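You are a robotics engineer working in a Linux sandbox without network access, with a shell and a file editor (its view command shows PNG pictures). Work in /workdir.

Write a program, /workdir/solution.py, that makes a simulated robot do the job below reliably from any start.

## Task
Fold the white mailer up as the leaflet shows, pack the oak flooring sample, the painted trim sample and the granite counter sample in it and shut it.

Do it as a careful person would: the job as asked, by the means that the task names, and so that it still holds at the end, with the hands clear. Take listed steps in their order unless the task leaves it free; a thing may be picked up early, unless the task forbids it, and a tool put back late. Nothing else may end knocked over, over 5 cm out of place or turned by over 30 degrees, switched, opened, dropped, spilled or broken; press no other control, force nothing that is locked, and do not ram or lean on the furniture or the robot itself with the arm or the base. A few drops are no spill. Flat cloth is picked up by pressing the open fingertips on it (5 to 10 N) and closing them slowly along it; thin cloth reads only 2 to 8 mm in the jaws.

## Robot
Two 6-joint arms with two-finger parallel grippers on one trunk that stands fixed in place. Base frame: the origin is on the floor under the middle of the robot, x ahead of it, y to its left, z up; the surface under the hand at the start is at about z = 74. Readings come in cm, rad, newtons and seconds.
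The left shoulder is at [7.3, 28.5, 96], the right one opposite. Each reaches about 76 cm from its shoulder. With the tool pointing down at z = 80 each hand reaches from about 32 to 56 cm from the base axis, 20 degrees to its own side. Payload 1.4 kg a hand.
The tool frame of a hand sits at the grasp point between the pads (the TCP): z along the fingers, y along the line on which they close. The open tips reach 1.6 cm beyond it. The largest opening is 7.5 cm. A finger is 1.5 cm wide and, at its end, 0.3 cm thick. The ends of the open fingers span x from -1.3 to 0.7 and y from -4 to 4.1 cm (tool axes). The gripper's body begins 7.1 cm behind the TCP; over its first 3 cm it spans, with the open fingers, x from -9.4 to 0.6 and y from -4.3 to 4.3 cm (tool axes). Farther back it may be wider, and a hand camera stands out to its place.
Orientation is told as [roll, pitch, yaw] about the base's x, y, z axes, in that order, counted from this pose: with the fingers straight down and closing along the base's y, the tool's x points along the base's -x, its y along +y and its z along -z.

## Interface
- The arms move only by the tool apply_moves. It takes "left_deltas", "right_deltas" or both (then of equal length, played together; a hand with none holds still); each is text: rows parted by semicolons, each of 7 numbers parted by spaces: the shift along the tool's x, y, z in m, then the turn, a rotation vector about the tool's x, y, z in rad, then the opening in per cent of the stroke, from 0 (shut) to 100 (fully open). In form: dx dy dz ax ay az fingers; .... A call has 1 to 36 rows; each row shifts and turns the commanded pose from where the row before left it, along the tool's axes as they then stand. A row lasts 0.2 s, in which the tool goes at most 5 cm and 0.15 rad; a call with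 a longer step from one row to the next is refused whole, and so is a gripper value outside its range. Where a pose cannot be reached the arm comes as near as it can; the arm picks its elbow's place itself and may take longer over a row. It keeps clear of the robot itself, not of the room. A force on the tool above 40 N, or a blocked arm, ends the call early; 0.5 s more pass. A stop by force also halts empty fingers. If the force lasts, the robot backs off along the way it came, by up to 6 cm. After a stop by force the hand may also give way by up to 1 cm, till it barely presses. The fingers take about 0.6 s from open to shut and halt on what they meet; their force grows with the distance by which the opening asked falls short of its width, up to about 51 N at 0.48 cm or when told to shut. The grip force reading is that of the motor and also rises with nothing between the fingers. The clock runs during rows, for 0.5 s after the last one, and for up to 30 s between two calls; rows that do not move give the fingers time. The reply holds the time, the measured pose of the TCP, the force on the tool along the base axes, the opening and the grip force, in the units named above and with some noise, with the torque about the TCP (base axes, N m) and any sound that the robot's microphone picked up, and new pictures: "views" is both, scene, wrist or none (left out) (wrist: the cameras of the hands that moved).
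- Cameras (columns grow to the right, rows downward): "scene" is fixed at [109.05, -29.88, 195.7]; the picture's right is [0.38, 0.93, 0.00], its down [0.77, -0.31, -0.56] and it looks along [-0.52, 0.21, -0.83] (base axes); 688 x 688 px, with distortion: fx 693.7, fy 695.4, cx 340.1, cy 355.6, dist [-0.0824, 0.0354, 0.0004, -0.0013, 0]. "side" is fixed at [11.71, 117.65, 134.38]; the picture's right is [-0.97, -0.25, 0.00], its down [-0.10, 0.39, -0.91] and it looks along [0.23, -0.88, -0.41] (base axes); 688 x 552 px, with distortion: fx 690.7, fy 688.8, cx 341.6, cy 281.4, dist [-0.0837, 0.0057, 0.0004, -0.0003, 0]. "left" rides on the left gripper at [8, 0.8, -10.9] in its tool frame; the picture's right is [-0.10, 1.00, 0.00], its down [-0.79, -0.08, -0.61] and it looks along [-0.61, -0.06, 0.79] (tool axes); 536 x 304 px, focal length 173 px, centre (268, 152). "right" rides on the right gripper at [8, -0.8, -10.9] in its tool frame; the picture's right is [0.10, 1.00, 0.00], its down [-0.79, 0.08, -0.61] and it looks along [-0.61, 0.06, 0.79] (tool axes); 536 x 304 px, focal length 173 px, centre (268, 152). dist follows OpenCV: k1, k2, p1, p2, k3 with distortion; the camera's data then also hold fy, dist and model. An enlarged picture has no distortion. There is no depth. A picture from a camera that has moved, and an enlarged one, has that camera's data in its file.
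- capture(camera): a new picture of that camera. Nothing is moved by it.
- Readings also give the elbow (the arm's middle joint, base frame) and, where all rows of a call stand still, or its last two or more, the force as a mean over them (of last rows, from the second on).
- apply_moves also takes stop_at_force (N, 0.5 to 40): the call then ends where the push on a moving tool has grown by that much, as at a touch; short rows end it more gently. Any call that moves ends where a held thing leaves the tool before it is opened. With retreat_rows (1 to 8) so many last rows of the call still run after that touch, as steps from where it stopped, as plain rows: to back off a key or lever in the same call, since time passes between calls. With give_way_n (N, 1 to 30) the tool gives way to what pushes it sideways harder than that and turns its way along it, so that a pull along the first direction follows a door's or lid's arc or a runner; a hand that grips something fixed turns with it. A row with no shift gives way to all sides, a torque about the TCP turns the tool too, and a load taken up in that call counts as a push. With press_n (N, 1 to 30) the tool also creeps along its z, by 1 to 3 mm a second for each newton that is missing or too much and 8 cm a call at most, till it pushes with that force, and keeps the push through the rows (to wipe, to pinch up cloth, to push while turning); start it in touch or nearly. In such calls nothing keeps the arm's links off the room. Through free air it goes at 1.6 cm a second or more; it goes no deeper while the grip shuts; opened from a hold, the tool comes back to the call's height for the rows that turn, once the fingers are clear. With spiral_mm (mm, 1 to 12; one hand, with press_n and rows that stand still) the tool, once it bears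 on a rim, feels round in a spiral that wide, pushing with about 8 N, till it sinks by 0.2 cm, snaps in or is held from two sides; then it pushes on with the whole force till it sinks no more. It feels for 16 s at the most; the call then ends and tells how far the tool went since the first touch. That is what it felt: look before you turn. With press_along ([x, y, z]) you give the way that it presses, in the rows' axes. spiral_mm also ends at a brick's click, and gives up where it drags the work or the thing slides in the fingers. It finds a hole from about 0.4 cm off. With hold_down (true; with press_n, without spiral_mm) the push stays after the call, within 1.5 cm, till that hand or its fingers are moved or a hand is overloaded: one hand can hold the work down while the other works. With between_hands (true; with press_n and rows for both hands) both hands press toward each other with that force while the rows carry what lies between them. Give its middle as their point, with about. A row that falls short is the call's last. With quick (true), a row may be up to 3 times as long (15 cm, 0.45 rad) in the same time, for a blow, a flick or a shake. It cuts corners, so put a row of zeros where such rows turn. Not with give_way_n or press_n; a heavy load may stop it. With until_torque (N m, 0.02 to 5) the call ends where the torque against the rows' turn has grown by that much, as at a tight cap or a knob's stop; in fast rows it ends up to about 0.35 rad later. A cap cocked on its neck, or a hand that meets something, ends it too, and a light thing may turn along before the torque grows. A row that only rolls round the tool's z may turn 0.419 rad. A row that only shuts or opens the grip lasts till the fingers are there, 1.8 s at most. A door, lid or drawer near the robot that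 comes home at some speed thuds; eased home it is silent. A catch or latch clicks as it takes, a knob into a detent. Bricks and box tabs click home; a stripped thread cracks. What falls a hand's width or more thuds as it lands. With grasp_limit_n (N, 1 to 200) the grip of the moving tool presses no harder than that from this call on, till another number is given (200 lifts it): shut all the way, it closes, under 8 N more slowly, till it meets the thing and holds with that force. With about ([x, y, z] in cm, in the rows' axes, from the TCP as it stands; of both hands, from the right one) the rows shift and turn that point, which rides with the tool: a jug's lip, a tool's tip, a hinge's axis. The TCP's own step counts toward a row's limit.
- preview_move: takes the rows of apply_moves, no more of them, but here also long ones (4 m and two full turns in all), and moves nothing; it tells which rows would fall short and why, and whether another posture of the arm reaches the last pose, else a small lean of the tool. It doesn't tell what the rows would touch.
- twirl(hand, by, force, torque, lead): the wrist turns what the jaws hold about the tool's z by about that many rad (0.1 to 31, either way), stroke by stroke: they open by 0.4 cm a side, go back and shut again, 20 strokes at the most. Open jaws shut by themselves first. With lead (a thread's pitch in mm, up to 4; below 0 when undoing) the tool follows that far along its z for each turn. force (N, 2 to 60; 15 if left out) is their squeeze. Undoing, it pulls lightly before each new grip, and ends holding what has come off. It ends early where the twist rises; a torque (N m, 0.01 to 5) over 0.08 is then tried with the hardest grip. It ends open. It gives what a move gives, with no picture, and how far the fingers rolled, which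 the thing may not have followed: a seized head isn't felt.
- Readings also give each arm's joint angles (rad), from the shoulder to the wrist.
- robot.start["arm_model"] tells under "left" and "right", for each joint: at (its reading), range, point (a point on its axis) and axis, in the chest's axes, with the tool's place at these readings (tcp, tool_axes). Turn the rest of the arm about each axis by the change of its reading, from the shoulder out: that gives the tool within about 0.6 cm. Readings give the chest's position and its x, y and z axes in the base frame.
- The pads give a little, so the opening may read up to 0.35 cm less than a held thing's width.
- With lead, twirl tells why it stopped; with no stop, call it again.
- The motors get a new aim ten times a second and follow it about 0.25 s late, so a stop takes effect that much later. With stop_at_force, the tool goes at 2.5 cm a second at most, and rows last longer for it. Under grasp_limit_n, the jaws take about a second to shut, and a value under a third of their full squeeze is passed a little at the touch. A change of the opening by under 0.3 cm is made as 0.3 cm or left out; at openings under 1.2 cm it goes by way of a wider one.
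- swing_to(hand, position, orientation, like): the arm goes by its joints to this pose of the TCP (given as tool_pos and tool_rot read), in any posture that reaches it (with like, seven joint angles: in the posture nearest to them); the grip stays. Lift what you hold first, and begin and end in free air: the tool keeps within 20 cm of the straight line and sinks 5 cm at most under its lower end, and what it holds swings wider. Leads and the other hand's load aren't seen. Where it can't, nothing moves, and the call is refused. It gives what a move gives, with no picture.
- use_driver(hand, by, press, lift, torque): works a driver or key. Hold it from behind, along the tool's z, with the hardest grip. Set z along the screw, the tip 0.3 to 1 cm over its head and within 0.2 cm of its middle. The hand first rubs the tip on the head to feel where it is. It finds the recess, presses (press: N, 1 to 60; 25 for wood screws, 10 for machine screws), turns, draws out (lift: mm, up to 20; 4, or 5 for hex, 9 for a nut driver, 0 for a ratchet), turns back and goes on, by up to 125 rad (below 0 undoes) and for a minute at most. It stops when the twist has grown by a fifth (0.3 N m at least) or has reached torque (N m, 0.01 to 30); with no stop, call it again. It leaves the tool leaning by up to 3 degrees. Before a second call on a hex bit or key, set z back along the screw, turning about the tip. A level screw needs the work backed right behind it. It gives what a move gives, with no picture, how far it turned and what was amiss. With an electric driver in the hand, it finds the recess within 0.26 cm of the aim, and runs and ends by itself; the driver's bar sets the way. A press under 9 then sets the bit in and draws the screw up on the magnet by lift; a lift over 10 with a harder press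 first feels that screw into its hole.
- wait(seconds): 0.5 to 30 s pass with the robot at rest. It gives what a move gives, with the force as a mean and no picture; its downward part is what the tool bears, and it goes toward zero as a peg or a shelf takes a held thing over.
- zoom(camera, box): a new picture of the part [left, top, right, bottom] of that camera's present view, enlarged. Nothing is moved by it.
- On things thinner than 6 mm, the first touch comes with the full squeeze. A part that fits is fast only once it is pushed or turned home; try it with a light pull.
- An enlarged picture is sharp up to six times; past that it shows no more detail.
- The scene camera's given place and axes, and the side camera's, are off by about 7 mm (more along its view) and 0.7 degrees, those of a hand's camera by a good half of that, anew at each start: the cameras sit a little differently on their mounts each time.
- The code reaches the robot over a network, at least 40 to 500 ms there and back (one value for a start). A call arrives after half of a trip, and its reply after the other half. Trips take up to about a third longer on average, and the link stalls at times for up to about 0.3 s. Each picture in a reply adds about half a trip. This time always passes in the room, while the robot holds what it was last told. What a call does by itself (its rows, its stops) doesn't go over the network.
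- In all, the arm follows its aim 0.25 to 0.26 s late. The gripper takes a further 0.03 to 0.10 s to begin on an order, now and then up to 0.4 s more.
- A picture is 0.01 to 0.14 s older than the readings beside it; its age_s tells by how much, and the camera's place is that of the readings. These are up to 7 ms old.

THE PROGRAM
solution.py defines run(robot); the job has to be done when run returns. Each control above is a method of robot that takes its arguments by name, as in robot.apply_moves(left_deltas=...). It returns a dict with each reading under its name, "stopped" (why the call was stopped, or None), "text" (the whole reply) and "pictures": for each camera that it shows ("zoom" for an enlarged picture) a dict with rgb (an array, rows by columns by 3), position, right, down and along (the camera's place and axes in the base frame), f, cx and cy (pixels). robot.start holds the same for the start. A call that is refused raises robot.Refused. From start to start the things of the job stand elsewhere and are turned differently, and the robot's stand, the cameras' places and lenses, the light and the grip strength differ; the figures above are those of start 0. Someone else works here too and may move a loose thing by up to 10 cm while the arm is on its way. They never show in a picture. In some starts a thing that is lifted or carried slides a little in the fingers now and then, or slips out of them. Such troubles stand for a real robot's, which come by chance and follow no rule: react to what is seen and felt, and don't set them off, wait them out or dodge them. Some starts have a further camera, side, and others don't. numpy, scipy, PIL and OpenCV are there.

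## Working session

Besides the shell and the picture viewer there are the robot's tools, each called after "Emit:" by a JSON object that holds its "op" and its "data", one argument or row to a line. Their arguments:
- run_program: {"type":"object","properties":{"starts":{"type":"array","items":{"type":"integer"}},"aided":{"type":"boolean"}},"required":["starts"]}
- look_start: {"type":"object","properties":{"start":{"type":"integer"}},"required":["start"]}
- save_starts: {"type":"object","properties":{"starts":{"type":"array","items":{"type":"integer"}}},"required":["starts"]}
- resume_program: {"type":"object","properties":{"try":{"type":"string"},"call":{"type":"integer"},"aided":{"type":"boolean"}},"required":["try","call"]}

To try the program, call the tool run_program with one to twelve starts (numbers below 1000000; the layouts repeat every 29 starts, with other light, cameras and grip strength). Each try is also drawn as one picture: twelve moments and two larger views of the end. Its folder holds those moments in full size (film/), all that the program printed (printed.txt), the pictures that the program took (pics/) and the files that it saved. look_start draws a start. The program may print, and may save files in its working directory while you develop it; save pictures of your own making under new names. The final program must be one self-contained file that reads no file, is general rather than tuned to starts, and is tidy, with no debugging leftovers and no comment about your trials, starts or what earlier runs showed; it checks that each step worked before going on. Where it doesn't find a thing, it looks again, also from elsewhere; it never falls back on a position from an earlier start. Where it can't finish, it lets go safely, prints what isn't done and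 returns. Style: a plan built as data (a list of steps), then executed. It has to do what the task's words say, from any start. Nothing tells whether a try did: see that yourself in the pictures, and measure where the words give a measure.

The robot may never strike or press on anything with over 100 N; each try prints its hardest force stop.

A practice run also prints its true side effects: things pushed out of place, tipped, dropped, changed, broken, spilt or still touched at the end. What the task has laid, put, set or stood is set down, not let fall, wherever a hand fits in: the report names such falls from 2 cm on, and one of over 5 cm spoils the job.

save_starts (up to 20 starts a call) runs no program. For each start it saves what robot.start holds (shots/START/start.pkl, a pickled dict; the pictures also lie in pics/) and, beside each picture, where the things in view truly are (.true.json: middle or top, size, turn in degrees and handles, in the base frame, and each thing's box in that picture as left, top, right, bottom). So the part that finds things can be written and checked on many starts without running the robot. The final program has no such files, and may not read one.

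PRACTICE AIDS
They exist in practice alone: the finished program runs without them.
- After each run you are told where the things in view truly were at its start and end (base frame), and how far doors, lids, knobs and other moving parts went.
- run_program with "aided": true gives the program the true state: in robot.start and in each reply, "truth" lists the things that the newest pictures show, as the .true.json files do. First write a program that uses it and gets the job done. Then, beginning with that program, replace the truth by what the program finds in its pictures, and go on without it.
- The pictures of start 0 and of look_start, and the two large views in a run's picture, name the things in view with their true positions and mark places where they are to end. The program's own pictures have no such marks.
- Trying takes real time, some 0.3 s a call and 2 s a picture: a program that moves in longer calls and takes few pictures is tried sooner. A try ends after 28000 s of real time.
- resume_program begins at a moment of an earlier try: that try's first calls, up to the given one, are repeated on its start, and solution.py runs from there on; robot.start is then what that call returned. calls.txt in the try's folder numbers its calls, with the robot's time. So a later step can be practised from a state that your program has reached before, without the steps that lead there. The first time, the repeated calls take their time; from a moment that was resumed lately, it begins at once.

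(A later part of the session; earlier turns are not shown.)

```bash
cd /workdir/dev; cat src/30_truth.py src/40_hands.py src/50_steps.py
```

```text
import os
SHOOT=('slid','front lifted','front folded','released','ear lifted','ear folded','inner lifted','over ear','back held','outer up','pushed','side let go','gripped','over box','packed','lid held','tuck folded','lid let go','wings let go','by lid','end')
class Eyes:
    """Stand-in for vision: reads the truth."""
    def __init__(self, rig):
        self.rig=rig; self.angle={n:0. for n in CREASES}; self.place=np.zeros(3); self.n=0; self.shown={}; self.samples={}; self.note(rig.reply)
    def note(self,r):
        for t in r.get('truth') or []:
            n=t['name']
            if n=='white mailer': self.place=vec(*t['centre'][:2],wrapped(t['yaw']+90)); self.tilt=t.get('tilt')
            elif 'now' in t and n.startswith('white mailer'): self.angle[n[13:].replace('lid wing','wing').replace('tuck flap','tuck')]=t['now']
            elif 'sample' in n: self.samples[n]=t
    def look(self,tag='',at=(0,0,4),rad=24):
        R=self.rig.robot
        if hasattr(R,'snap'): self.note(self.rig.take(R.wait(.3))); R.snap(tag)
        else:
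            name='side' if 'side' in R.start['pictures'] else 'scene'; cam=R.start['pictures'][name]
            P=vec(*self.place[:2],TABLE)+about(Z,self.place[2])@vec(*at)-cam['position']; u,v=vec(P@cam['right'],P@cam['down'])/(P@cam['along'])*cam['f']+[cam['cx'],cam['cy']]; r=rad*cam['f']/np.linalg.norm(P); H,W=cam['rgb'].shape[:2]
            if tag in SHOOT:
                for c in ('left','right'): self.note(R.capture(camera=c))
            if tag in ('slid','front folded','back held','side let go','wings let go','end'): self.note(R.capture(camera='scene'))
            o=R.zoom(camera=name,box=[int(max(0,u-r)),int(max(0,v-r*H/W)),int(min(W,u+r)),int(min(H,v+r*H/W))]); self.note(o)
            im=o['pictures']['zoom']['rgb'][...,::-1].copy(); cv2.putText(im,'%d %s'%(self.n,tag),(3,22),0,.8,(0,255,255),2); cv2.imwrite('s%02d.png'%self.n,im); self.n+=1
        if tag not in os.environ.get("QUIET","").split(","): log('%d %-12s t%.0f'%(self.n-1,tag,self.rig.reply['t']),np.round(self.place,1),'tilt %.0f'%self.tilt,' '.join('%s=%.0f'%(''.join(w[0] for w in n.split()) if ' ' in n else n,a) for n,a in self.angle.items() if abs(a-self.shown.get(n,0))>1.5 and not self.shown.update({n:a})),*([] if hasattr(R,'snap') else ['\n        ']+['%s tip %s gap %.2f F %s'%(NAME[s][0],np.round(about(Z,-self.place[2])@(a.pose()[0]+a.pose()[1]@FINGERTIP-vec(*self.place[:2],TABLE)),1),a.gap,np.round(a.force)) for s,a in self.rig.arms.items()]))


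# ---------------------------------------------------------------- moves in the mailer's frame

def tool(heading=0, lean=0, bank=0):
    """A turn of the left tool: about the vertical, then fingers forward, then fingers toward its right."""
    return about(Z, heading) @ about(Y, -lean) @ about(X, -bank) @ DOWN


def sided(side, name):
    return NAME[side] + " " + name


class Hands:
    """The moves that the steps are made of."""

    def __init__(self, rig, eyes):
        self.rig, self.eyes = rig, eyes

    def frame(self, side, place=None):
        """The matrix and origin that take the mailer's frame, mirrored for the right side, to the base."""
        x, y, heading = self.eyes.place if place is None else place
        return about(Z, heading) @ np.diag([1, side, 1]), vec(x, y, TABLE)

    def key(self, side, at, turn, gap=0, finger=0, push=(0, 0, 0), pace=3, place=None):
        """The key with the fingertips' middle (or the pad of finger +1 or -1) at a point."""
        axes, origin = self.frame(side, place)
        position = origin + axes @ (vec(*at) - turn @ (FINGERTIP + finger * gap / 2 * Y))
        return Key(position, axes @ turn @ np.diag([1, side, 1]), gap, axes @ vec(*push), pace)

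    def tip(self, side, finger=0):
        """Where the fingertips have got to."""
        arm, (axes, origin) = self.rig.arms[side], self.frame(side)
        position, turn = arm.pose()
        return axes.T @ (position + turn @ (FINGERTIP + side * finger * arm.gap / 2 * Y) - origin)

    def move(self, side, *keys, **options):
        self.rig.move({side: keys}, **options)

    def route(self, side, key, height=9):
        """Keys that go up to the height, swing over and come down to the key."""
        arm = self.rig.arms[side]
        start, end = (k._replace(position=vec(*k.position[:2], max(k.position[2], TABLE + height + 1.6)),
                                 push=np.zeros(3), pace=4) for k in (arm.key, key))
        return [arm.key._replace(push=np.zeros(3))] * 2 * bool(arm.key.push.any()) + [start] + arm.swing(start, end) + [key]

    def reach(self, keys, height=9):
        """Brings the hands to keys in free air."""
        paths = {side: self.route(side, key, height) for side, key in keys.items()}
        if len(paths) == 2:
            shifts = [key.position[1] - self.rig.arms[side].key.position[1] for side, key in keys.items()]
            behind = RIGHT if sum(shifts) > 0 else LEFT
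            paths[behind] = [self.rig.arms[behind].key] * int(min(6, abs(sum(shifts)) / 4)) + paths[behind]
        self.rig.move(paths)
        for side in keys:
            self.rig.settle(side)

    def rest_key(self, side):
        return self.key(side, (-4, 25, 13), tool(-30, 15), FULL_GAP)

    def rest(self, *sides):
        self.reach({side: self.rest_key(side) for side in sides})

    def let_go(self, side, gap, away):
        """Eases off where the hand stands, opens it and takes it away."""
        arm = self.rig.arms[side]
        key = Key(*arm.pose(), arm.key.gap, np.zeros(3), 3)
        self.move(side, key, key._replace(gap=gap), key._replace(gap=gap),
                  key._replace(gap=gap, position=key.position + self.frame(side)[0] @ away))

    def press_keys(self, side, at, turn, force):
        """The keys above a point of the flat card, on it and pressing on it."""
        return (self.key(side, (*at, 2.5), turn), self.key(side, (*at, 0), turn, pace=1.3),
                self.key(side, (*at, CARD), turn, push=-force * Z))

    def arrive(self, side, key, hold, height=9):
        """Brings one hand to a key in free air, and the other down on the blank unless it is there already."""
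        held = self.rig.arms[-side].key
        if held.push.any() and np.linalg.norm(held.position - hold[-1].position) < 1.2:
            self.reach({side: key}, height)
        else:
            self.reach({side: key, -side: hold[0]}, height)
            self.move(-side, *hold[1:])

    def lift_edge(self, side, hinge, inward, width, start, top, turn, finger, hold, gaps, drag, overhang=False, pull=0, height=9):
        """Presses a pad against a flap's edge and takes it up, while the other hand holds the blank."""
        def ray(angle):
            return sin(angle) * Z - cos(angle) * inward

        def key(at, angle=0, **more):
            return self.key(side, at, turn, np.interp(angle, (25, 65), gaps), finger, **more)

        press, rise = 8, width * sin(start)
        overlap = 1.3 if overhang else np.clip(rise - 0.4, 0, 1.3)
        edge = vec(*hinge, 0) + width * ray(start) + overlap * turn[:, 2]
        free = overhang or rise > 0.7
        light = hold[-1]._replace(push=-9 * Z)
        self.arrive(side, key(edge - 1.2 * inward + (2.2 + overlap) * Z), (*hold[:-1], light) if pull and not free else hold, height)
        if free:
            self.move(side, key(edge - 1.2 * inward, pace=1.3), key(edge, pace=0.8))
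            angles, down = np.arange(start, top, 7), 0
        else:
            down = 4
            if pull:
                spot, back = edge - 0.9 * inward, -self.frame(side)[0] @ inward
                self.move(side, key(spot - 0.2 * Z, pace=1.3), key(spot, push=-5 * Z), key(spot, push=2 * inward - 6 * Z))
                self.move(-side, *[light._replace(position=light.position + pull * back, push=light.push + 4.5 * back, pace=0.7)] * 2)
                self.eyes.note(self.rig.reply); log('      pulled', self.eyes.place, np.round(self.tip(side, finger) - edge, 2))
                self.move(-side, hold[-1]._replace(position=light.position + 0.9 * back))
                edge = self.tip(side, finger) * [1, 1, 0]
                self.move(side, key(edge, push=5 * inward - 5 * Z), key(edge, push=press * inward - down * Z))
            else:
                self.move(side, key(edge - 1.2 * inward - 0.2 * Z, pace=1.3), key(edge - 1.2 * inward, push=-3 * Z),
                          key(edge, push=-down * Z, pace=0.8), *(key(edge, push=share * press * inward - down * Z) for share in (0, 0.5, 1)))
            log('      pre', np.round(self.tip(side, finger) - edge, 2), np.degrees(rotvec(self.frame(side)[0].T @ self.rig.arms[side].pose()[1] @ np.diag([1, side, 1]) @ turn.T)).round(0), 'F', (self.frame(side)[0].T @ self.rig.arms[side].force).round(0))
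            edge = self.tip(side, finger) + max(0, (edge - self.tip(side, finger)) @ inward - 0.3) * inward
            angles = [a for a in (0, 0.25, 0.5, 1, 2, 4, 7, 10, *range(18, 90, 10)) if a < top]
        centre = edge - width * ray(start * (not down))
        keys = [key(centre + width * ray(angle), angle, pace=0.5 if angle < 30 else 0.9,
                    push=np.interp(angle, (0, 0.5, 1, 2, 10), (-0.6 * down, -0.4 * down, -0.1 * down, 0, drag)) * ray(angle + 90)
                    - np.interp(angle, (20, 60), (press, 3)) * ray(angle)) for angle in (*angles, top)]
        end = centre + width * ray(top)
        if width > 7:
            self.move(side, *keys); keys = []; self.eyes.note(self.rig.reply)
            log('      TOP %.0f: %.1f' % (top, self.eyes.angle['front wall']), np.round(self.tip(side, finger) - end, 1), self.eyes.place)
        self.move(side, *keys, key(end, top), key(end - 0.5 * inward + (2 + overlap) * Z, top, pace=1.5))

    def crease(self, side, hinge, flat, normal, radius, turn, start, end, dwell, force, overlap=0, bear=0):
        """Keys that push a flap round its hinge with the shut fingers, keep it there and let it come back.

        While the flap is too low for the tips to get under it, its edge lies `overlap` up the fingers.
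        """
        def key(angle, push, pace=1.4):
            ray, onward = cos(angle) * flat + sin(angle) * normal, cos(angle) * normal - sin(angle) * flat
            at = hinge + radius * ray - 0.6 * onward
            if overlap and turn[:, 2] @ onward < 0:
                at = at + overlap * (ray + turn[:, 2])
            return self.key(side, at, turn, push=push * onward, pace=pace)

        keys = [key(angle, force) for angle in np.linspace(start, end, 2 + int((end - start) / 20))]
        return keys + [keys[-1]._replace(push=keys[-1].push - bear * Z)] * round(dwell / 0.2) + [key(end - 20, 0), key(end - 40, 0)]


# ---------------------------------------------------------------- the steps

class Job(Hands):
    def slide_to(self, place):
        """Drags the blank by a fingertip on each side wall."""
        turn, at, start = tool(-20, 5, 10), (-2, 13), self.eyes.place.copy()
        places = np.linspace(start, place, 2 + int(np.linalg.norm((place - start) * [1, 1, 0.25]) / 1.2))
        paths = {}
        for side in SIDES:
            keys = [self.key(side, (*at, CARD), turn, push=-8 * Z, pace=2, place=p) for p in places]
            pull = unit(keys[-1].position - keys[0].position + 1e-6)
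            paths[side] = [*self.press_keys(side, at, turn, 8), *(k._replace(push=k.push + 6 * pull) for k in keys[1:]),
                           keys[-1]._replace(push=keys[-1].push + 7 * pull),
                           *[self.key(side, (*at, CARD), turn, place=place)] * 2, self.key(side, (*at, 4), turn, place=place)]
        self.reach({side: keys[0] for side, keys in paths.items()})
        self.rig.move({side: keys[1:] for side, keys in paths.items()})
        self.eyes.look('slid')

    def floor_hold(self, side, at):
        return self.press_keys(side, at, tool(-10, 5, 15), 20)

    def lift_back_ear(self, side, attempt=0):
        self.lift_edge(side, (8.4 - 0.6 * attempt, 9), -Y, 4.85, self.eyes.angle[sided(side, "back ear")], 72,
                       tool(0, 0, 11 + 3 * attempt), 1, self.floor_hold(-side, (4, 6)), (6, 5), 1.5)
        self.eyes.look('ear lifted')

    def fold_back_ear(self, side):
        turn, hinge = tool(0, 12, 25), vec(8.4, 9, 0.15)
        self.arrive(side, self.key(side, hinge + (0, 6, 6), turn), self.floor_hold(-side, (4, 6)), 7)
        self.move(side, self.key(side, hinge + (0, 6, 1), turn, pace=2),
                  *self.crease(side, hinge, Y, Z, 3.6, turn, 30, 172, 1.6, 2, 1.2), self.key(side, hinge + (0, 0, 8), turn))
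        self.eyes.look('ear folded')

    def inner_rise(self, side):
        return sum(self.eyes.angle[sided(side, name)] for name in ("outer wall", "wall top", "inner wall"))

    def lift_inner_wall(self, side, attempt=0):
        self.lift_edge(side, (2 - attempt, 16.9), -Y, 6.9, self.inner_rise(side), 66,
                       tool(0, 0, 11 + 3 * attempt), 1, self.floor_hold(-side, (4, 6)), (6, 6), 1.6)
        self.eyes.look('inner lifted')

    def take_back_ear(self, side, lean, goal):
        """Grips a back ear and gives the keys that hold the back wall at any angle by it."""
        def key(angle, gap, back=0, **more):
            turn = tool(0, lean + angle - wall)
            along, out = 4.2, 2.3
            at = vec(5.4 + along * cos(angle) - out * sin(angle), 9, 0.15 + along * sin(angle) + out * cos(angle))
            return self.key(side, at - back * turn[:, 2], turn, gap, **more)

        wall = self.eyes.angle["back wall"]
        self.reach({side: key(wall, 4, 5)})
        self.eyes.look('over ear')
        wall = self.eyes.angle["back wall"]
        self.move(side, key(wall, 4, 4), key(wall, 4, pace=1.5), key(wall, 0), key(wall, 0), grasp_limit_n=60)
        return [key(angle, 0, push=-(2 + angle / 20) * Z, pace=1) for angle in np.linspace(wall, goal, 2 + int((goal - wall) / 7))]

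    def raise_back_wall(self):
        hold = self.press_keys(RIGHT, (-1.5, 13.5), tool(-15, 15, 10), 12)
        self.reach({RIGHT: hold[0]})
        self.move(RIGHT, *hold[1:])
        stroke = self.take_back_ear(LEFT, 5, 42)
        self.move(LEFT, *stroke)
        self.eyes.look('back half')
        stroke = self.take_back_ear(RIGHT, 5, 88)
        self.eyes.look('both')
        self.let_go(LEFT, 4, 7 * Z)
        self.eyes.look('left off')
        self.move(RIGHT, *stroke)
        self.eyes.look('back held')

    hold_turn = (-20, 5, 28)

    def front_hold(self, side, y):
        return self.press_keys(side, (4.2, y), tool(*self.hold_turn), 21)

    def lift_front_wall(self, side, overhang, pull, lean=0, top=76, attempt=0):
        self.lift_edge(side, (-5.4, 4.5 + 0.4 * attempt), X, 7.06, self.eyes.angle["front wall"], top, tool(-90, lean, -11), -1,
                       self.front_hold(-side, 2), (FULL_GAP, 2.5), 2.2, overhang, pull, 2.5 if self.rig.arms[-side].key.push.any() else 9)
        if top > 20: self.eyes.look('front lifted')

    def fold_front_wall(self, side):
        turn, hinge = tool(-90, 30, 0), vec(-5.4, 6, 0.15)
        keys = self.crease(side, hinge, -X, Z, 5, turn, self.eyes.angle["front wall"], 155, 5.0, 3, 2, 9)
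        self.arrive(side, self.key(side, hinge + (-8, 0, 6), turn), self.front_hold(-side, 4), 6)
        self.move(side, self.key(side, hinge + (-8, 0, 1.2), turn, pace=2), *keys[:-2])
        self.eyes.look('front over')
        self.move(side, *keys[-2:], self.key(side, hinge + (0, 0, 10), turn))
        self.eyes.look('front folded')

    def fold_front_ear(self, side):
        wall = self.eyes.angle["front wall"]

        def on_wall(angle, height, gap, **more):
            at = vec(-5.4 - height * cos(angle), 6.3, 0.15 + height * sin(angle))
            return self.key(-side, at, tool(-90, 35, angle - 90), gap, **more)

        turn, hinge = tool(-90, 38, 10), vec(-5.7, 9, 3.8)
        self.reach({-side: on_wall(90, 10, 5), side: self.key(side, hinge + (-2.5, 3.4, 6), turn)})
        self.rig.move({-side: [on_wall(90, 4.8, 5, pace=2), on_wall(90, 4.8, 0), on_wall(90, 4.8, 0), on_wall(84, 4.8, 0, push=-8 * Z)],
                       side: [self.key(side, hinge + (-2.5, 3.4, 0), turn, pace=2)]}, grasp_limit_n=30)
        self.eyes.look('wall held')
        self.move(side, *self.crease(side, hinge, Y, X, 3.4, turn, 0, 155, 2.0, 1.5), self.key(side, hinge + (3, 3, 6), turn))
        self.eyes.look('front ear')
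        self.move(-side, on_wall(90, 4.8, 0), on_wall(90, 4.8, 3), on_wall(90, 10, 3))
        self.eyes.look('released')

    def roll_side(self, side):
        def key(y, z, lean, bank, gap=0, **more):
            return self.key(side, (0.5, y, z), tool(0, lean, bank), gap, -1, **{"pace": 1.2, **more})

        self.reach({side: key(26, 2.5, 10, 50)}, 10)
        keys = [key(26, 0.8, 10, 50), key(21, 0.9, 10, 50)]
        for angle, radius, lean, bank in ((20, 11.8, 12, 50), (40, 11.8, 20, 45), (60, 11.8, 30, 40), (80, 11.8, 40, 35), (100, 11.8, 42, 30)):
            keys.append(key(9.33 + radius * cos(angle), radius * sin(angle), lean, bank))
        self.move(side, *keys)
        self.eyes.look('outer up')
        keys = []
        for angle, bank, gap in ((120, 26, 4), (140, 22, 7.5), (160, 18, 7.5), (185, 16, 7.5), (210, 12, 6.5), (235, 6, 4.5)):
            keys.append(key(9 + 4.6 * cos(angle), 7.1 + 4.6 * sin(angle), 42, bank, gap))
        self.move(side, *keys)
        self.eyes.look('inner down')
        self.move(side, self.key(side, (1, 9, 3.3), tool(0, 42), 2, pace=1), *[self.key(side, (1, 9, 3.3), tool(0, 42), 0)] * 3, grasp_limit_n=8)
        self.eyes.look('pinched')

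    def seat_side(self, side):
        self.move(side, self.key(side, (1.5, 9, 1.6), tool(0, 42), 0, push=-12 * Z, pace=0.5), *[self.key(side, (1.5, 9, 1.6), tool(0, 42), 0, push=-14 * Z)] * 2)
        self.eyes.look('pushed')
        if self.eyes.angle[sided(side, 'wall top')] < 84:
            self.move(side, *[self.key(side, (1.5, 9, 1.0), tool(0, 42), 0, push=-16 * Z, pace=0.5)] * 4, grasp_limit_n=25)
            self.eyes.look('pushed 2')
        self.move(side, self.key(side, (1.5, 9, 2.6), tool(0, 42), 0, push=-6 * Z))

    def release_back_ear(self):
        self.let_go(RIGHT, 2, 6 * Z)
        self.eyes.look('ear let go')

    def release_side(self, side):
        self.let_go(side, 3, 8 * Z - 2 * X)
        self.eyes.look('side let go')

    def pack(self, name, layer):
        t = self.eyes.samples[name]; width = t['size'][1]
        side = LEFT if (about(Z, -self.eyes.place[2]) @ (vec(*t['centre']) - vec(*self.eyes.place[:2], 0)))[1] > 0 else RIGHT
        arm = self.rig.arms[side]

        def grip(place, lean, height, gap, **more):
            return self.key(side, (0, 0, 0.35 + 0.55 * sin(lean) + height), tool(-90, lean), gap, place=place, **more)

        def ease(place, lean):
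            return min(0.25, *(arm.solve(*grip(place, lean, height, 0)[:2])[1] for height in (0, 5))) - lean / 1000

        place, lean = max(((vec(*t['centre'][:2], t['yaw'] + turn), lean) for turn in (90, -90) for lean in (25, 32, 40)), key=lambda c: ease(*c))
        log('     ', name, side, place, lean, ease(place, lean))
        if ease(place, lean) < 0:
            raise Trouble("out of reach")
        self.reach({side: grip(place, lean, 4, FULL_GAP), -side: self.rest_key(-side)}, 10)
        self.move(side, grip(place, lean, 0, FULL_GAP, pace=1.3), *[grip(place, lean, 0, 0)] * 3, grasp_limit_n=60)
        self.eyes.look('gripped')
        floor = CARD + 1.6 * layer
        beside = self.key(side, (-1, 21, 11), tool(-90, lean))
        self.move(side, grip(place, lean, 3, 0, pace=1.5), *self.route(side, beside, 5)[1:], grip(None, lean, 10.5, 0))
        self.eyes.look('over box')
        self.move(side, grip(None, lean, floor + 1, 0, pace=1.8), grip(None, lean, floor, 0, pace=0.6), grip(None, lean, floor, 0, push=-3 * Z))
        self.eyes.look('set down')
        self.move(side, *[grip(None, lean, floor, width + 0.7)] * 4, grip(None, lean, 11, width + 0.7, pace=2), beside._replace(gap=width + 0.7))
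        self.eyes.look('packed')

    def on_lid(self, tilt, bend, beyond, y):
        """A point on the tuck, or for `beyond` below 0 on the lid, with the lid tilted forward from upright."""
        angle = tilt + bend * (beyond > 0)
        hinge = vec(5.4 + 7.06 * cos(self.eyes.angle["back wall"]), y, 7.2)
        return hinge + 10.39 * vec(-sin(tilt), 0, cos(tilt)) + beyond * vec(-sin(angle), 0, cos(angle))

    def lid_tilt(self):
        return self.eyes.angle["back wall"] + self.eyes.angle["lid"] - 90

    def fold_tuck(self):
        def clamp(tilt, y, gap, **more):
            return self.key(RIGHT, self.on_lid(tilt, 0, -3.2, y), about(Y, -tilt) @ tool(-89, 73), gap, **more)

        def key(bend, radius=4.4, y=5, **more):
            return self.key(LEFT, self.on_lid(0, bend, radius, y), tool(-78, 72), **{"pace": 1.4, **more})

        tilt = self.lid_tilt()
        behind = tilt * 3.4 + self.eyes.angle["tuck"] - 40
        self.reach({LEFT: key(behind, 5, 13, pace=3), RIGHT: clamp(tilt, 16, 5)}, 18)
        self.move(RIGHT, clamp(tilt, 6.8, 5, pace=2), *[clamp(tilt, 6.8, 0)] * 3, clamp(0, 6.8, 0, push=-5 * Z), grasp_limit_n=40)
        self.eyes.look('lid held')
        self.move(LEFT, key(behind, 5, pace=2), *(key(bend) for bend in (*range(-10, 140, 20), *[140] * 5)))
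        self.eyes.look('tuck over')
        self.move(LEFT, key(110), key(80), key(60, 6, 13, pace=3), self.wing_key(LEFT, -15, 10, 1))
        self.eyes.look('tuck folded')

    def release_lid(self):
        self.let_go(RIGHT, 3, 9 * Y + 3 * Z)
        self.move(RIGHT, self.wing_key(RIGHT, -15, 10, 1))
        self.eyes.look('lid let go')

    def wing_key(self, side, angle, radius, gap, **more):
        """The key with the jaws' front finger at an angle round a wing's hinge."""
        turn = tool(np.interp(angle, (60, 140), (-78, -89)), 70)
        return self.key(side, (5.4 - radius * sin(angle), 8.2 + radius * cos(angle), 12.2), turn, gap, -1, **more)

    def fold_wing(self, side):
        self.move(side, self.wing_key(side, -15, 8, 1), self.wing_key(side, -20, 4.2, 1),
                  *(self.wing_key(side, angle, radius, gap, pace=1.2) for angle, radius, gap in (
                      (10, 4.2, 0), (35, 4.2, 2), (60, 4.2, 5), (85, 4, 6), (110, 3.6, 6), (130, 3.4, 5))))
        self.eyes.look('wing swept')
        self.move(side, self.wing_key(side, 160, 3, 2.4, pace=1), *[self.wing_key(side, 174, 3, 0)] * 3, grasp_limit_n=15)
        self.eyes.look('wing pinched')

    def release_wings(self):
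        self.rig.wait(2)
        self.rig.move({side: [self.wing_key(side, 130, 3.4, 5, pace=1.5), self.wing_key(side, 90, 4, 6), self.wing_key(side, 30, 9, 6)] for side in SIDES})
        self.eyes.look('wings let go')

    def shut_lid(self):
        def straddle(tilt, bend, y=5.3, slack=0, down=3.3, **more):
            ends = self.on_lid(tilt, bend, -3.3, y), self.on_lid(tilt, bend, down, y)
            fingers, span = tool(-78, 70)[:, 2], ends[0] - ends[1]
            span = span - Y * (span @ fingers) / fingers[1]
            turn = np.column_stack([cross(unit(span), fingers), unit(span), fingers])
            gap = min(FULL_GAP, np.linalg.norm(span) + 0.35 + slack)
            return self.key(LEFT, sum(ends) / 2 - (0.55 + slack / 2) * turn[:, 0], turn, gap, **more)

        def press(tilt, roll, lean, gap=FULL_GAP, **more):
            turn = tool(-78, lean) @ about(Z, roll)
            return self.key(LEFT, self.on_lid(tilt, 0, -3.3, 5.3) + 0.15 * Z - 0.55 * turn[:, 0], turn, gap, 1, **more)

        tilt, bend = self.lid_tilt(), self.eyes.angle["tuck"]
        self.rig.move({LEFT: [straddle(tilt, bend, 13, 2)], RIGHT: [self.wing_key(RIGHT, 30, 14, 6)]})
        self.rig.settle(LEFT)
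        self.eyes.look('by lid')
        self.move(LEFT, straddle(tilt, bend, slack=2, pace=2), straddle(tilt, bend),
                  *(straddle(t, max(b, bend), pace=1.2) for t, b in ((12, 85), (24, 100), (36, 112), (47, 118))))
        self.eyes.look('lid 47')
        self.move(LEFT, *(straddle(t, b, down=d, pace=0.8) for t, b, d in ((55, 120, 3.3), (63, 118, 3), (70, 110, 2.2))))
        self.eyes.look('lid 63')
        self.move(LEFT, press(74, 10, 66, 5.5, pace=0.8), press(82, -5, 58, pace=0.8), press(90, -10, 45, pace=0.8),
                  *[press(90, -10, 45, push=-7 * Z)] * 8)
        self.eyes.look('lid down')
        self.move(LEFT, press(90, -10, 45), self.key(LEFT, (-3, 8, 14), tool(-78, 45), FULL_GAP, pace=1.5))
        self.eyes.look('lid let go')
        self.rig.wait(3)
        self.eyes.look('end')
```

```bash
cd /workdir/dev; cat exp/head.py exp/e17.py exp/e16.py a.py pre.py build.sh lg.sh
```

```text
import pickle, traceback
np.set_printoptions(suppress=True, precision=2, linewidth=200)
def log(*a):
    open('log.txt', 'a').write(' '.join(str(x) for x in a) + '\n')
STARTS = {0:(31.9,-15.1),1:(27.4,-9.0),2:(28.7,-6.6),3:(29.7,3.5),4:(31.4,-7.4),5:(41.1,-4.9),6:(46.6,-1.5),7:(36.2,-7.3),8:(27.7,2.4),9:(42.3,-3.1),10:(38.4,-13.7),11:(42.4,-3.4),12:(43.0,-4.9),13:(39.1,-1.0),14:(41.3,10.7),15:(27.5,-10.3),16:(44.5,0.8),17:(42.9,-3.2),18:(44.2,-13.9),19:(36.2,-24.5),20:(46.0,8.7),21:(42.6,-1.4),22:(42.2,9.3),23:(42.8,-4.4),24:(41.0,3.7),25:(39.4,3.9),26:(38.7,8.5),27:(33.1,4.4),28:(34.7,-6.1)}
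def which(place): return min(STARTS, key=lambda s: np.hypot(*(vec(*STARTS[s]) - place[:2])))
class Tap:
    """Records every call."""
    def __init__(s, robot): s.r = robot; s.start = robot.start; s.Refused = robot.Refused; s.n = 0; s.rec = []; s.keep('start', {}, robot.start)
    def keep(s, name, kw, r):
        s.rec.append((name, kw, {k: v for k, v in r.items() if k != 'pictures'}, {c: {**p, 'rgb': cv2.imencode('.png', p['rgb'])[1]} for c, p in r.get('pictures', {}).items() if c != 'zoom'}))
    def dump(s): pickle.dump(s.rec, open('rec.pkl', 'wb'))
    def __getattr__(s, name):
        if name == 'snap': raise AttributeError(name)
        f = getattr(s.r, name)
        def call(**kw):
            r = f(**kw); s.n += 1; s.keep(name, kw, r)
            extra = [l for l in r['text'].split('\n') if not l.startswith(('t:', 'left_', 'right_', 'chest', 'truth')) and 'pics/' not in l and 'joints allow' not in l and l.strip()]
            if extra and name not in ('zoom', 'capture'): log('   call', s.n, '|'.join(extra)[:230])
            return r
        return call
HOLDING = ('raise_back_wall', 'roll_side', 'seat_side', 'release_back_ear', 'fold_wing', 'release_lid', 'pack')
def play(J, steps):
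    states = {}; troubles = 0
    for step in steps:
        check = step[-1] if callable(step[-1]) else None
        name, *a = step[:-1] if check else step
        if name == 'slide_to' and check(): continue
        for attempt in range(4):
            log('==', name, a, 'call', J.rig.robot.n)
            states[J.rig.robot.n] = ({s: {**m.__dict__, 'key': tuple(m.key)} for s, m in J.rig.arms.items()}, J.eyes.place.copy(), dict(J.eyes.angle), dict(J.eyes.samples))
            pickle.dump(states, open('states.pkl', 'wb'))
            try: getattr(J, name)(*a, *([attempt] if name.startswith('lift') else []))
            except Trouble as e:
                log('TROUBLE', e)
                for s in SIDES: log('   ', NAME[s], J.tip(s), J.rig.arms[s].force, J.rig.arms[s].joints)
                J.eyes.look('TROUBLE'); J.rig.robot.dump()
                if str(e) != 'out of reach':
                    troubles += 1
                    if troubles > 5 or name in HOLDING: return
                    try:
                        for s in SIDES: J.let_go(s, 3, 8 * Z + 3 * Y)
                    except Trouble as e: return log('TROUBLE again', e)
                    if not check and attempt < 1: continue
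            except Exception: log(traceback.format_exc()); J.rig.robot.dump(); return
            J.rig.robot.dump()
            if not check or check(): break
        else:
            if name != 'slide_to': return log('GAVE UP')
def trial(J, press, down, bank, lean):
    turn, edge = tool(-90, lean, -bank), vec(-12.46, 4, 0)
    def key(at, **more): return J.key(LEFT, at, turn, 7.5, -1, **more)
    def state(): J.eyes.note(J.rig.reply); return 'a %.1f tip %s' % (J.eyes.angle['front wall'], np.round(J.tip(LEFT, -1) - edge, 2))
    J.arrive(LEFT, key(edge - 1.5 * X + 2.5 * Z), J.front_hold(), 2.5 if J.rig.arms[RIGHT].key.push.any() else 9)
    J.move(LEFT, key(edge - 1.5 * X - .2 * Z, pace=1.3), key(edge - 1.5 * X, push=-3 * Z), key(edge, push=2 * X - 4 * Z, pace=.8), key(edge, push=4 * X - (2 + down / 2) * Z), *[key(edge, push=press * X - down * Z)] * 2)
    pre = state(); hinge = J.tip(LEFT, -1); hinge[0] = max(hinge[0], edge[0] - .3) + 7.06
    def at(a):
        ray, onward = sin(a) * Z - cos(a) * X, cos(a) * Z + sin(a) * X
        return key(hinge + 7.06 * ray, push=np.interp(a, (0, .5, 1, 2, 10), (-.6 * down, -1.5, -.5, 0, 2)) * onward - press * ray, pace=.5)
    J.move(LEFT, *map(at, (0, .25, .5, 1, 2, 4, 6.5)))
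    log('   TRIAL', press, down, bank, lean, pre, '|', state(), J.eyes.place)
    J.move(LEFT, key(edge + .3 * Z), key(edge - 1.5 * X + 2.5 * Z))
def run(robot):
    rig = Rig(Tap(robot)); J = Job(rig, Eyes(rig)); s = which(J.eyes.place); log('start', s, J.eyes.place); A = J.eyes.angle
    goal = vec(*{24: (36, 1, -1), 25: (36, 1, -3), 7: (37.5, -4, -5), 9: (40, -2, 3), 4: (37.5, -6, -12), 17: (42.5, -3, 0)}[s])
    J.trial = lambda *a: trial(J, *a)
    plan = [('slide_to', goal, lambda: np.linalg.norm((J.eyes.place - goal) * [1, .5, .2]) < 1.0)]
    if s in (7, 4): plan += [('trial', *v) for v in ((8, 8, 11, 12), (6, 8, 11, 12), (8, 8, 7, 12), (8, 8, 11, 24), (8, 8, 11, 0))]
    plan += [('lift_front_wall', s in (24, 25, 9), lambda: A['front wall'] > 12), ('fold_front_wall',), ('fold_front_ear', 1), ('fold_front_ear', -1)]
    work = vec(38, -2, 0) if s == 17 else goal
    plan += [('slide_to', work, lambda: np.linalg.norm((J.eyes.place - work) * [1, .6, .25]) < 2)]
    for d in SIDES:
        plan += [('lift_back_ear', d, lambda d=d: A[sided(d, 'back ear')] > 14), ('fold_back_ear', d), ('lift_inner_wall', d, lambda d=d: A[sided(d, 'inner wall')] > 12)]
    plan += [('raise_back_wall',), ('roll_side', 1), ('seat_side', 1), ('release_back_ear',), ('roll_side', -1), ('seat_side', -1), ('release_side', 1), ('release_side', -1)]
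    play(J, plan)
import time
def probe(J):
    rng = np.random.default_rng(1); A = J.rig.arms; R = J.rig.robot.r; data = []; t0 = time.time()
    def ask(pairs):
        text = {}
        for s in SIDES:
            told, rows = A[s].told, []
            for pair in pairs:
                p, T, g = pair[s]; rows.append(' '.join('%.5f' % v for v in (*told[1].T @ (p - told[0]) / 100, *rotvec(told[1].T @ T), g / .075))); told = (p, T)
            text[NAME[s] + '_deltas'] = ';'.join(rows)
        try: t = R.preview_move(**text)['text']
        except Exception as e: t = repr(e)
        data.append((pairs, t)); pickle.dump(data, open('prev.pkl', 'wb'))
    def told(s, k):
        q = A[s].solve(k.position, k.turn)[0]; return (*A[s].chain(q + A[s].torques(q, k.push) / A[s].STIFFNESS)[:2], k.gap)
    place = (39.3, 1.9, -4); right = told(RIGHT, J.key(RIGHT, (4.4, -6, .3), tool(-35, 12, 37), push=-20 * Z, place=place))
    for y in (6.5, 9.5):
        for z in (9.6, 5):
            left = lambda x, y: told(LEFT, J.key(LEFT, (x, y, z), tool(-90, 0, -12), 4.8, -1, place=place))
            ask([{LEFT: left(-5, 25), RIGHT: (right[0] + vec(0, -12, 5), *right[1:])}, {LEFT: left(-5, 20), RIGHT: right}] + [{LEFT: left(x, y), RIGHT: right} for x in np.arange(-5, -16, -.5)])
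    while len(data) < 150 and time.time() - t0 < 2400:
        pairs = []
        while len(pairs) < 36:
            at = vec(rng.uniform(-10, 8), rng.uniform(-6, 6), 0); pose = {}
            for s in SIDES:
                turn = tool(rng.choice([rng.uniform(-100, -70), rng.uniform(-50, 10)]), rng.uniform(0, 50), rng.uniform(-15, 35))
                pose[s] = told(s, J.key(s, (at[0] + rng.uniform(-6, 6), s * at[1] + 1, rng.uniform(-3, 9)), turn, rng.choice([0, 4, 7.5]), place=(38, 0, 0)))
            new = [{LEFT: (pose[LEFT][0] + d * Y, *pose[LEFT][1:]), RIGHT: pose[RIGHT]} for d in (26, *np.arange(19, 2, -1.6))]
            if all(A[s].solve(*p[s][:2])[1] > .06 and A[s].chain(A[s].solve(*p[s][:2])[0])[2][3:, 0].min() > 22 for p in new for s in SIDES): pairs += new
        ask(pairs)
    log('probe', len(data), time.time() - t0)
def trial(J, press, down, bank):
    turn, edge = tool(-90, 0, -bank), vec(-12.46, 3.5, 0)
    def key(at, **more): return J.key(LEFT, at, turn, 7.5, -1, **more)
    def state(): J.eyes.note(J.rig.reply); return 'a %.1f tip %s F %s' % (J.eyes.angle['front wall'], np.round(J.tip(LEFT, -1) - edge, 2), (J.frame(LEFT)[0].T @ J.rig.arms[LEFT].force).round(0))
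    J.arrive(LEFT, key(edge - 1.5 * X + 2.5 * Z), J.front_hold(), 2.5 if J.rig.arms[RIGHT].key.push.any() else 9)
    J.move(LEFT, key(edge - 1.5 * X - .2 * Z, pace=1.3), key(edge - 1.5 * X, push=-4 * Z), key(edge, push=-4 * Z, pace=.8), *(key(edge, push=s * press * X - down * Z) for s in (0, .5, 1)))
    pre = state(); hinge = J.tip(LEFT, -1) + 7.06 * X
    def at(a):
        ray, onward = sin(a) * Z - cos(a) * X, cos(a) * Z + sin(a) * X
        return key(hinge + 7.06 * ray, push=np.interp(a, (0, .5, 1, 2, 10), (-.6 * down, -1.5, -.5, 0, 2)) * onward - press * ray, pace=.5)
    J.move(LEFT, *map(at, (0, .25, .5, 1, 2, 4, 5.5)))
    log('   TRIAL', press, down, bank, pre, '|', state())
    J.move(LEFT, key(edge + .3 * Z), key(edge - 1.5 * X + 2.5 * Z))
def run(robot):
    rig = Rig(Tap(robot)); J = Job(rig, Eyes(rig)); s = which(J.eyes.place); log('start', s, J.eyes.place); A = J.eyes.angle
    if s == 17: return probe(J)
    goal = vec(*{24: (37, 2, -1), 25: (37, 2, -5), 7: (37, -4, -5), 9: (40, -2, 3), 4: (36, -6, -20)}[s])
    J.trial = lambda *a: trial(J, *a)
    plan = [('slide_to', goal, lambda: np.linalg.norm((J.eyes.place - goal) * [1, .6, .25]) < 1.1)]
    if s in (7, 4): plan += [('trial', *v) for v in ((10, 8, 11), (7, 7, 11))]
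    plan += [('lift_front_wall', lambda: A['front wall'] > 12), ('fold_front_wall',), ('fold_front_ear', 1), ('fold_front_ear', -1)]
    plan += [('slide_to', goal, lambda: np.linalg.norm((J.eyes.place - goal) * [1, .6, .25]) < 2)]
    for d in SIDES:
        plan += [('lift_back_ear', d, lambda d=d: A[sided(d, 'back ear')] > 14), ('fold_back_ear', d), ('lift_inner_wall', d, lambda d=d: A[sided(d, 'inner wall')] > 12)]
    plan += [('raise_back_wall',), ('roll_side', 1), ('seat_side', 1), ('release_back_ear',), ('roll_side', -1), ('seat_side', -1), ('release_side', 1), ('release_side', -1)]
    plan += [('pack', n, i) for i, n in enumerate(('oak flooring sample', 'painted trim sample', 'granite counter sample'))]
    plan += [('fold_tuck',), ('fold_wing', 1), ('release_lid',), ('fold_wing', -1), ('release_wings',), ('shut_lid',)]
    play(J, plan)
from t import *
k=sys.argv[1]; P={'A':((35,-8,-8),16),'B':((37.5,-5,-6),21),'C':((41,-1,0),31.3)}[k]
S={'front':[('lift_front_wall',1,k=='C',1.2),('fold_front_wall',1)],'fears':[('fold_front_ear',1),('fold_front_ear',-1)],
 'ears':[(n,s) for s in SIDES for n in('lift_back_ear','fold_back_ear','lift_inner_wall')],'held':[('raise_back_wall',)],
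 'box':[('roll_side',1),('seat_side',1),('release_back_ear',),('roll_side',-1),('seat_side',-1),('release_side',1),('release_side',-1)],
 'packed':[('pack',n,i) for i,n in enumerate(sim.SAMPLES)],'wings':[('fold_tuck',),('fold_wing',1),('release_lid',),('fold_wing',-1),('release_wings',)],'shut':[('shut_lid',)]}
N=list(S); a,b=N.index(sys.argv[2]),N.index(sys.argv[-1])
J,r=job(k+N[a-1] if a else None,box=P[0],edge=P[1],err=float(os.environ.get('ERR',0)),seed=int(os.environ.get('SEED',0)))
for n in N[a:b+1]:
    if not all(do(J,*st) for st in S[n]): break
    if not os.environ.get('ERR'): keep(J,k+n)
r.sheet(views=(eval(os.environ.get('V','-60,25')),),cols=5,size=340,span=50,at=(0,0,9),out='/workdir/pics/m%s.png'%k)
"""pre-flight: runs the built solution.py on the stand-in. usage: pre.py x y heading edge"""
import sys,os; sys.path.insert(0,'/workdir/dev'); import sim
os.makedirs('/tmp/pre',exist_ok=True); os.chdir('/tmp/pre'); os.system('rm -f /tmp/pre/*')
a=[float(x) for x in sys.argv[1:]]; r=sim.Robot(box=a[:3],edge=a[3]); g={'__name__':'sol'}; exec(open('/workdir/solution.py').read(),g); g['run'](r)
os.system('cut -c1-170 log.txt | grep -v "^     " | tail -%s'%os.environ.get('N','12'))
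#!/bin/bash
# usage: build.sh exp/NAME.py   (aided experiment)
cd /workdir/dev; cat src/10_model.py src/20_arm.py src/30_truth.py src/40_hands.py src/5*.py exp/head.py $1 > ../solution.py; python3 -m py_compile ../solution.py && wc -l ../solution.py
#!/bin/bash
# usage: lg.sh 008_start7  -> one line per look
python3 - "$@" <<'P'
import sys,re
t=open('/workdir/runs/%s/log.txt'%sys.argv[1]).read()
t=t.replace(' \n         ',' | ').replace('np.float64','')
t=re.sub(r'\[\s+','[',t); t=re.sub(r'  +',' ',t); t=re.sub(r'\.(\s|\])',r'\1',t)
if len(sys.argv)>2 and sys.argv[2]=='s': t=re.sub(r' \| .*','',t)
print('\n'.join(l[:260] for l in t.split('\n')))
P
```

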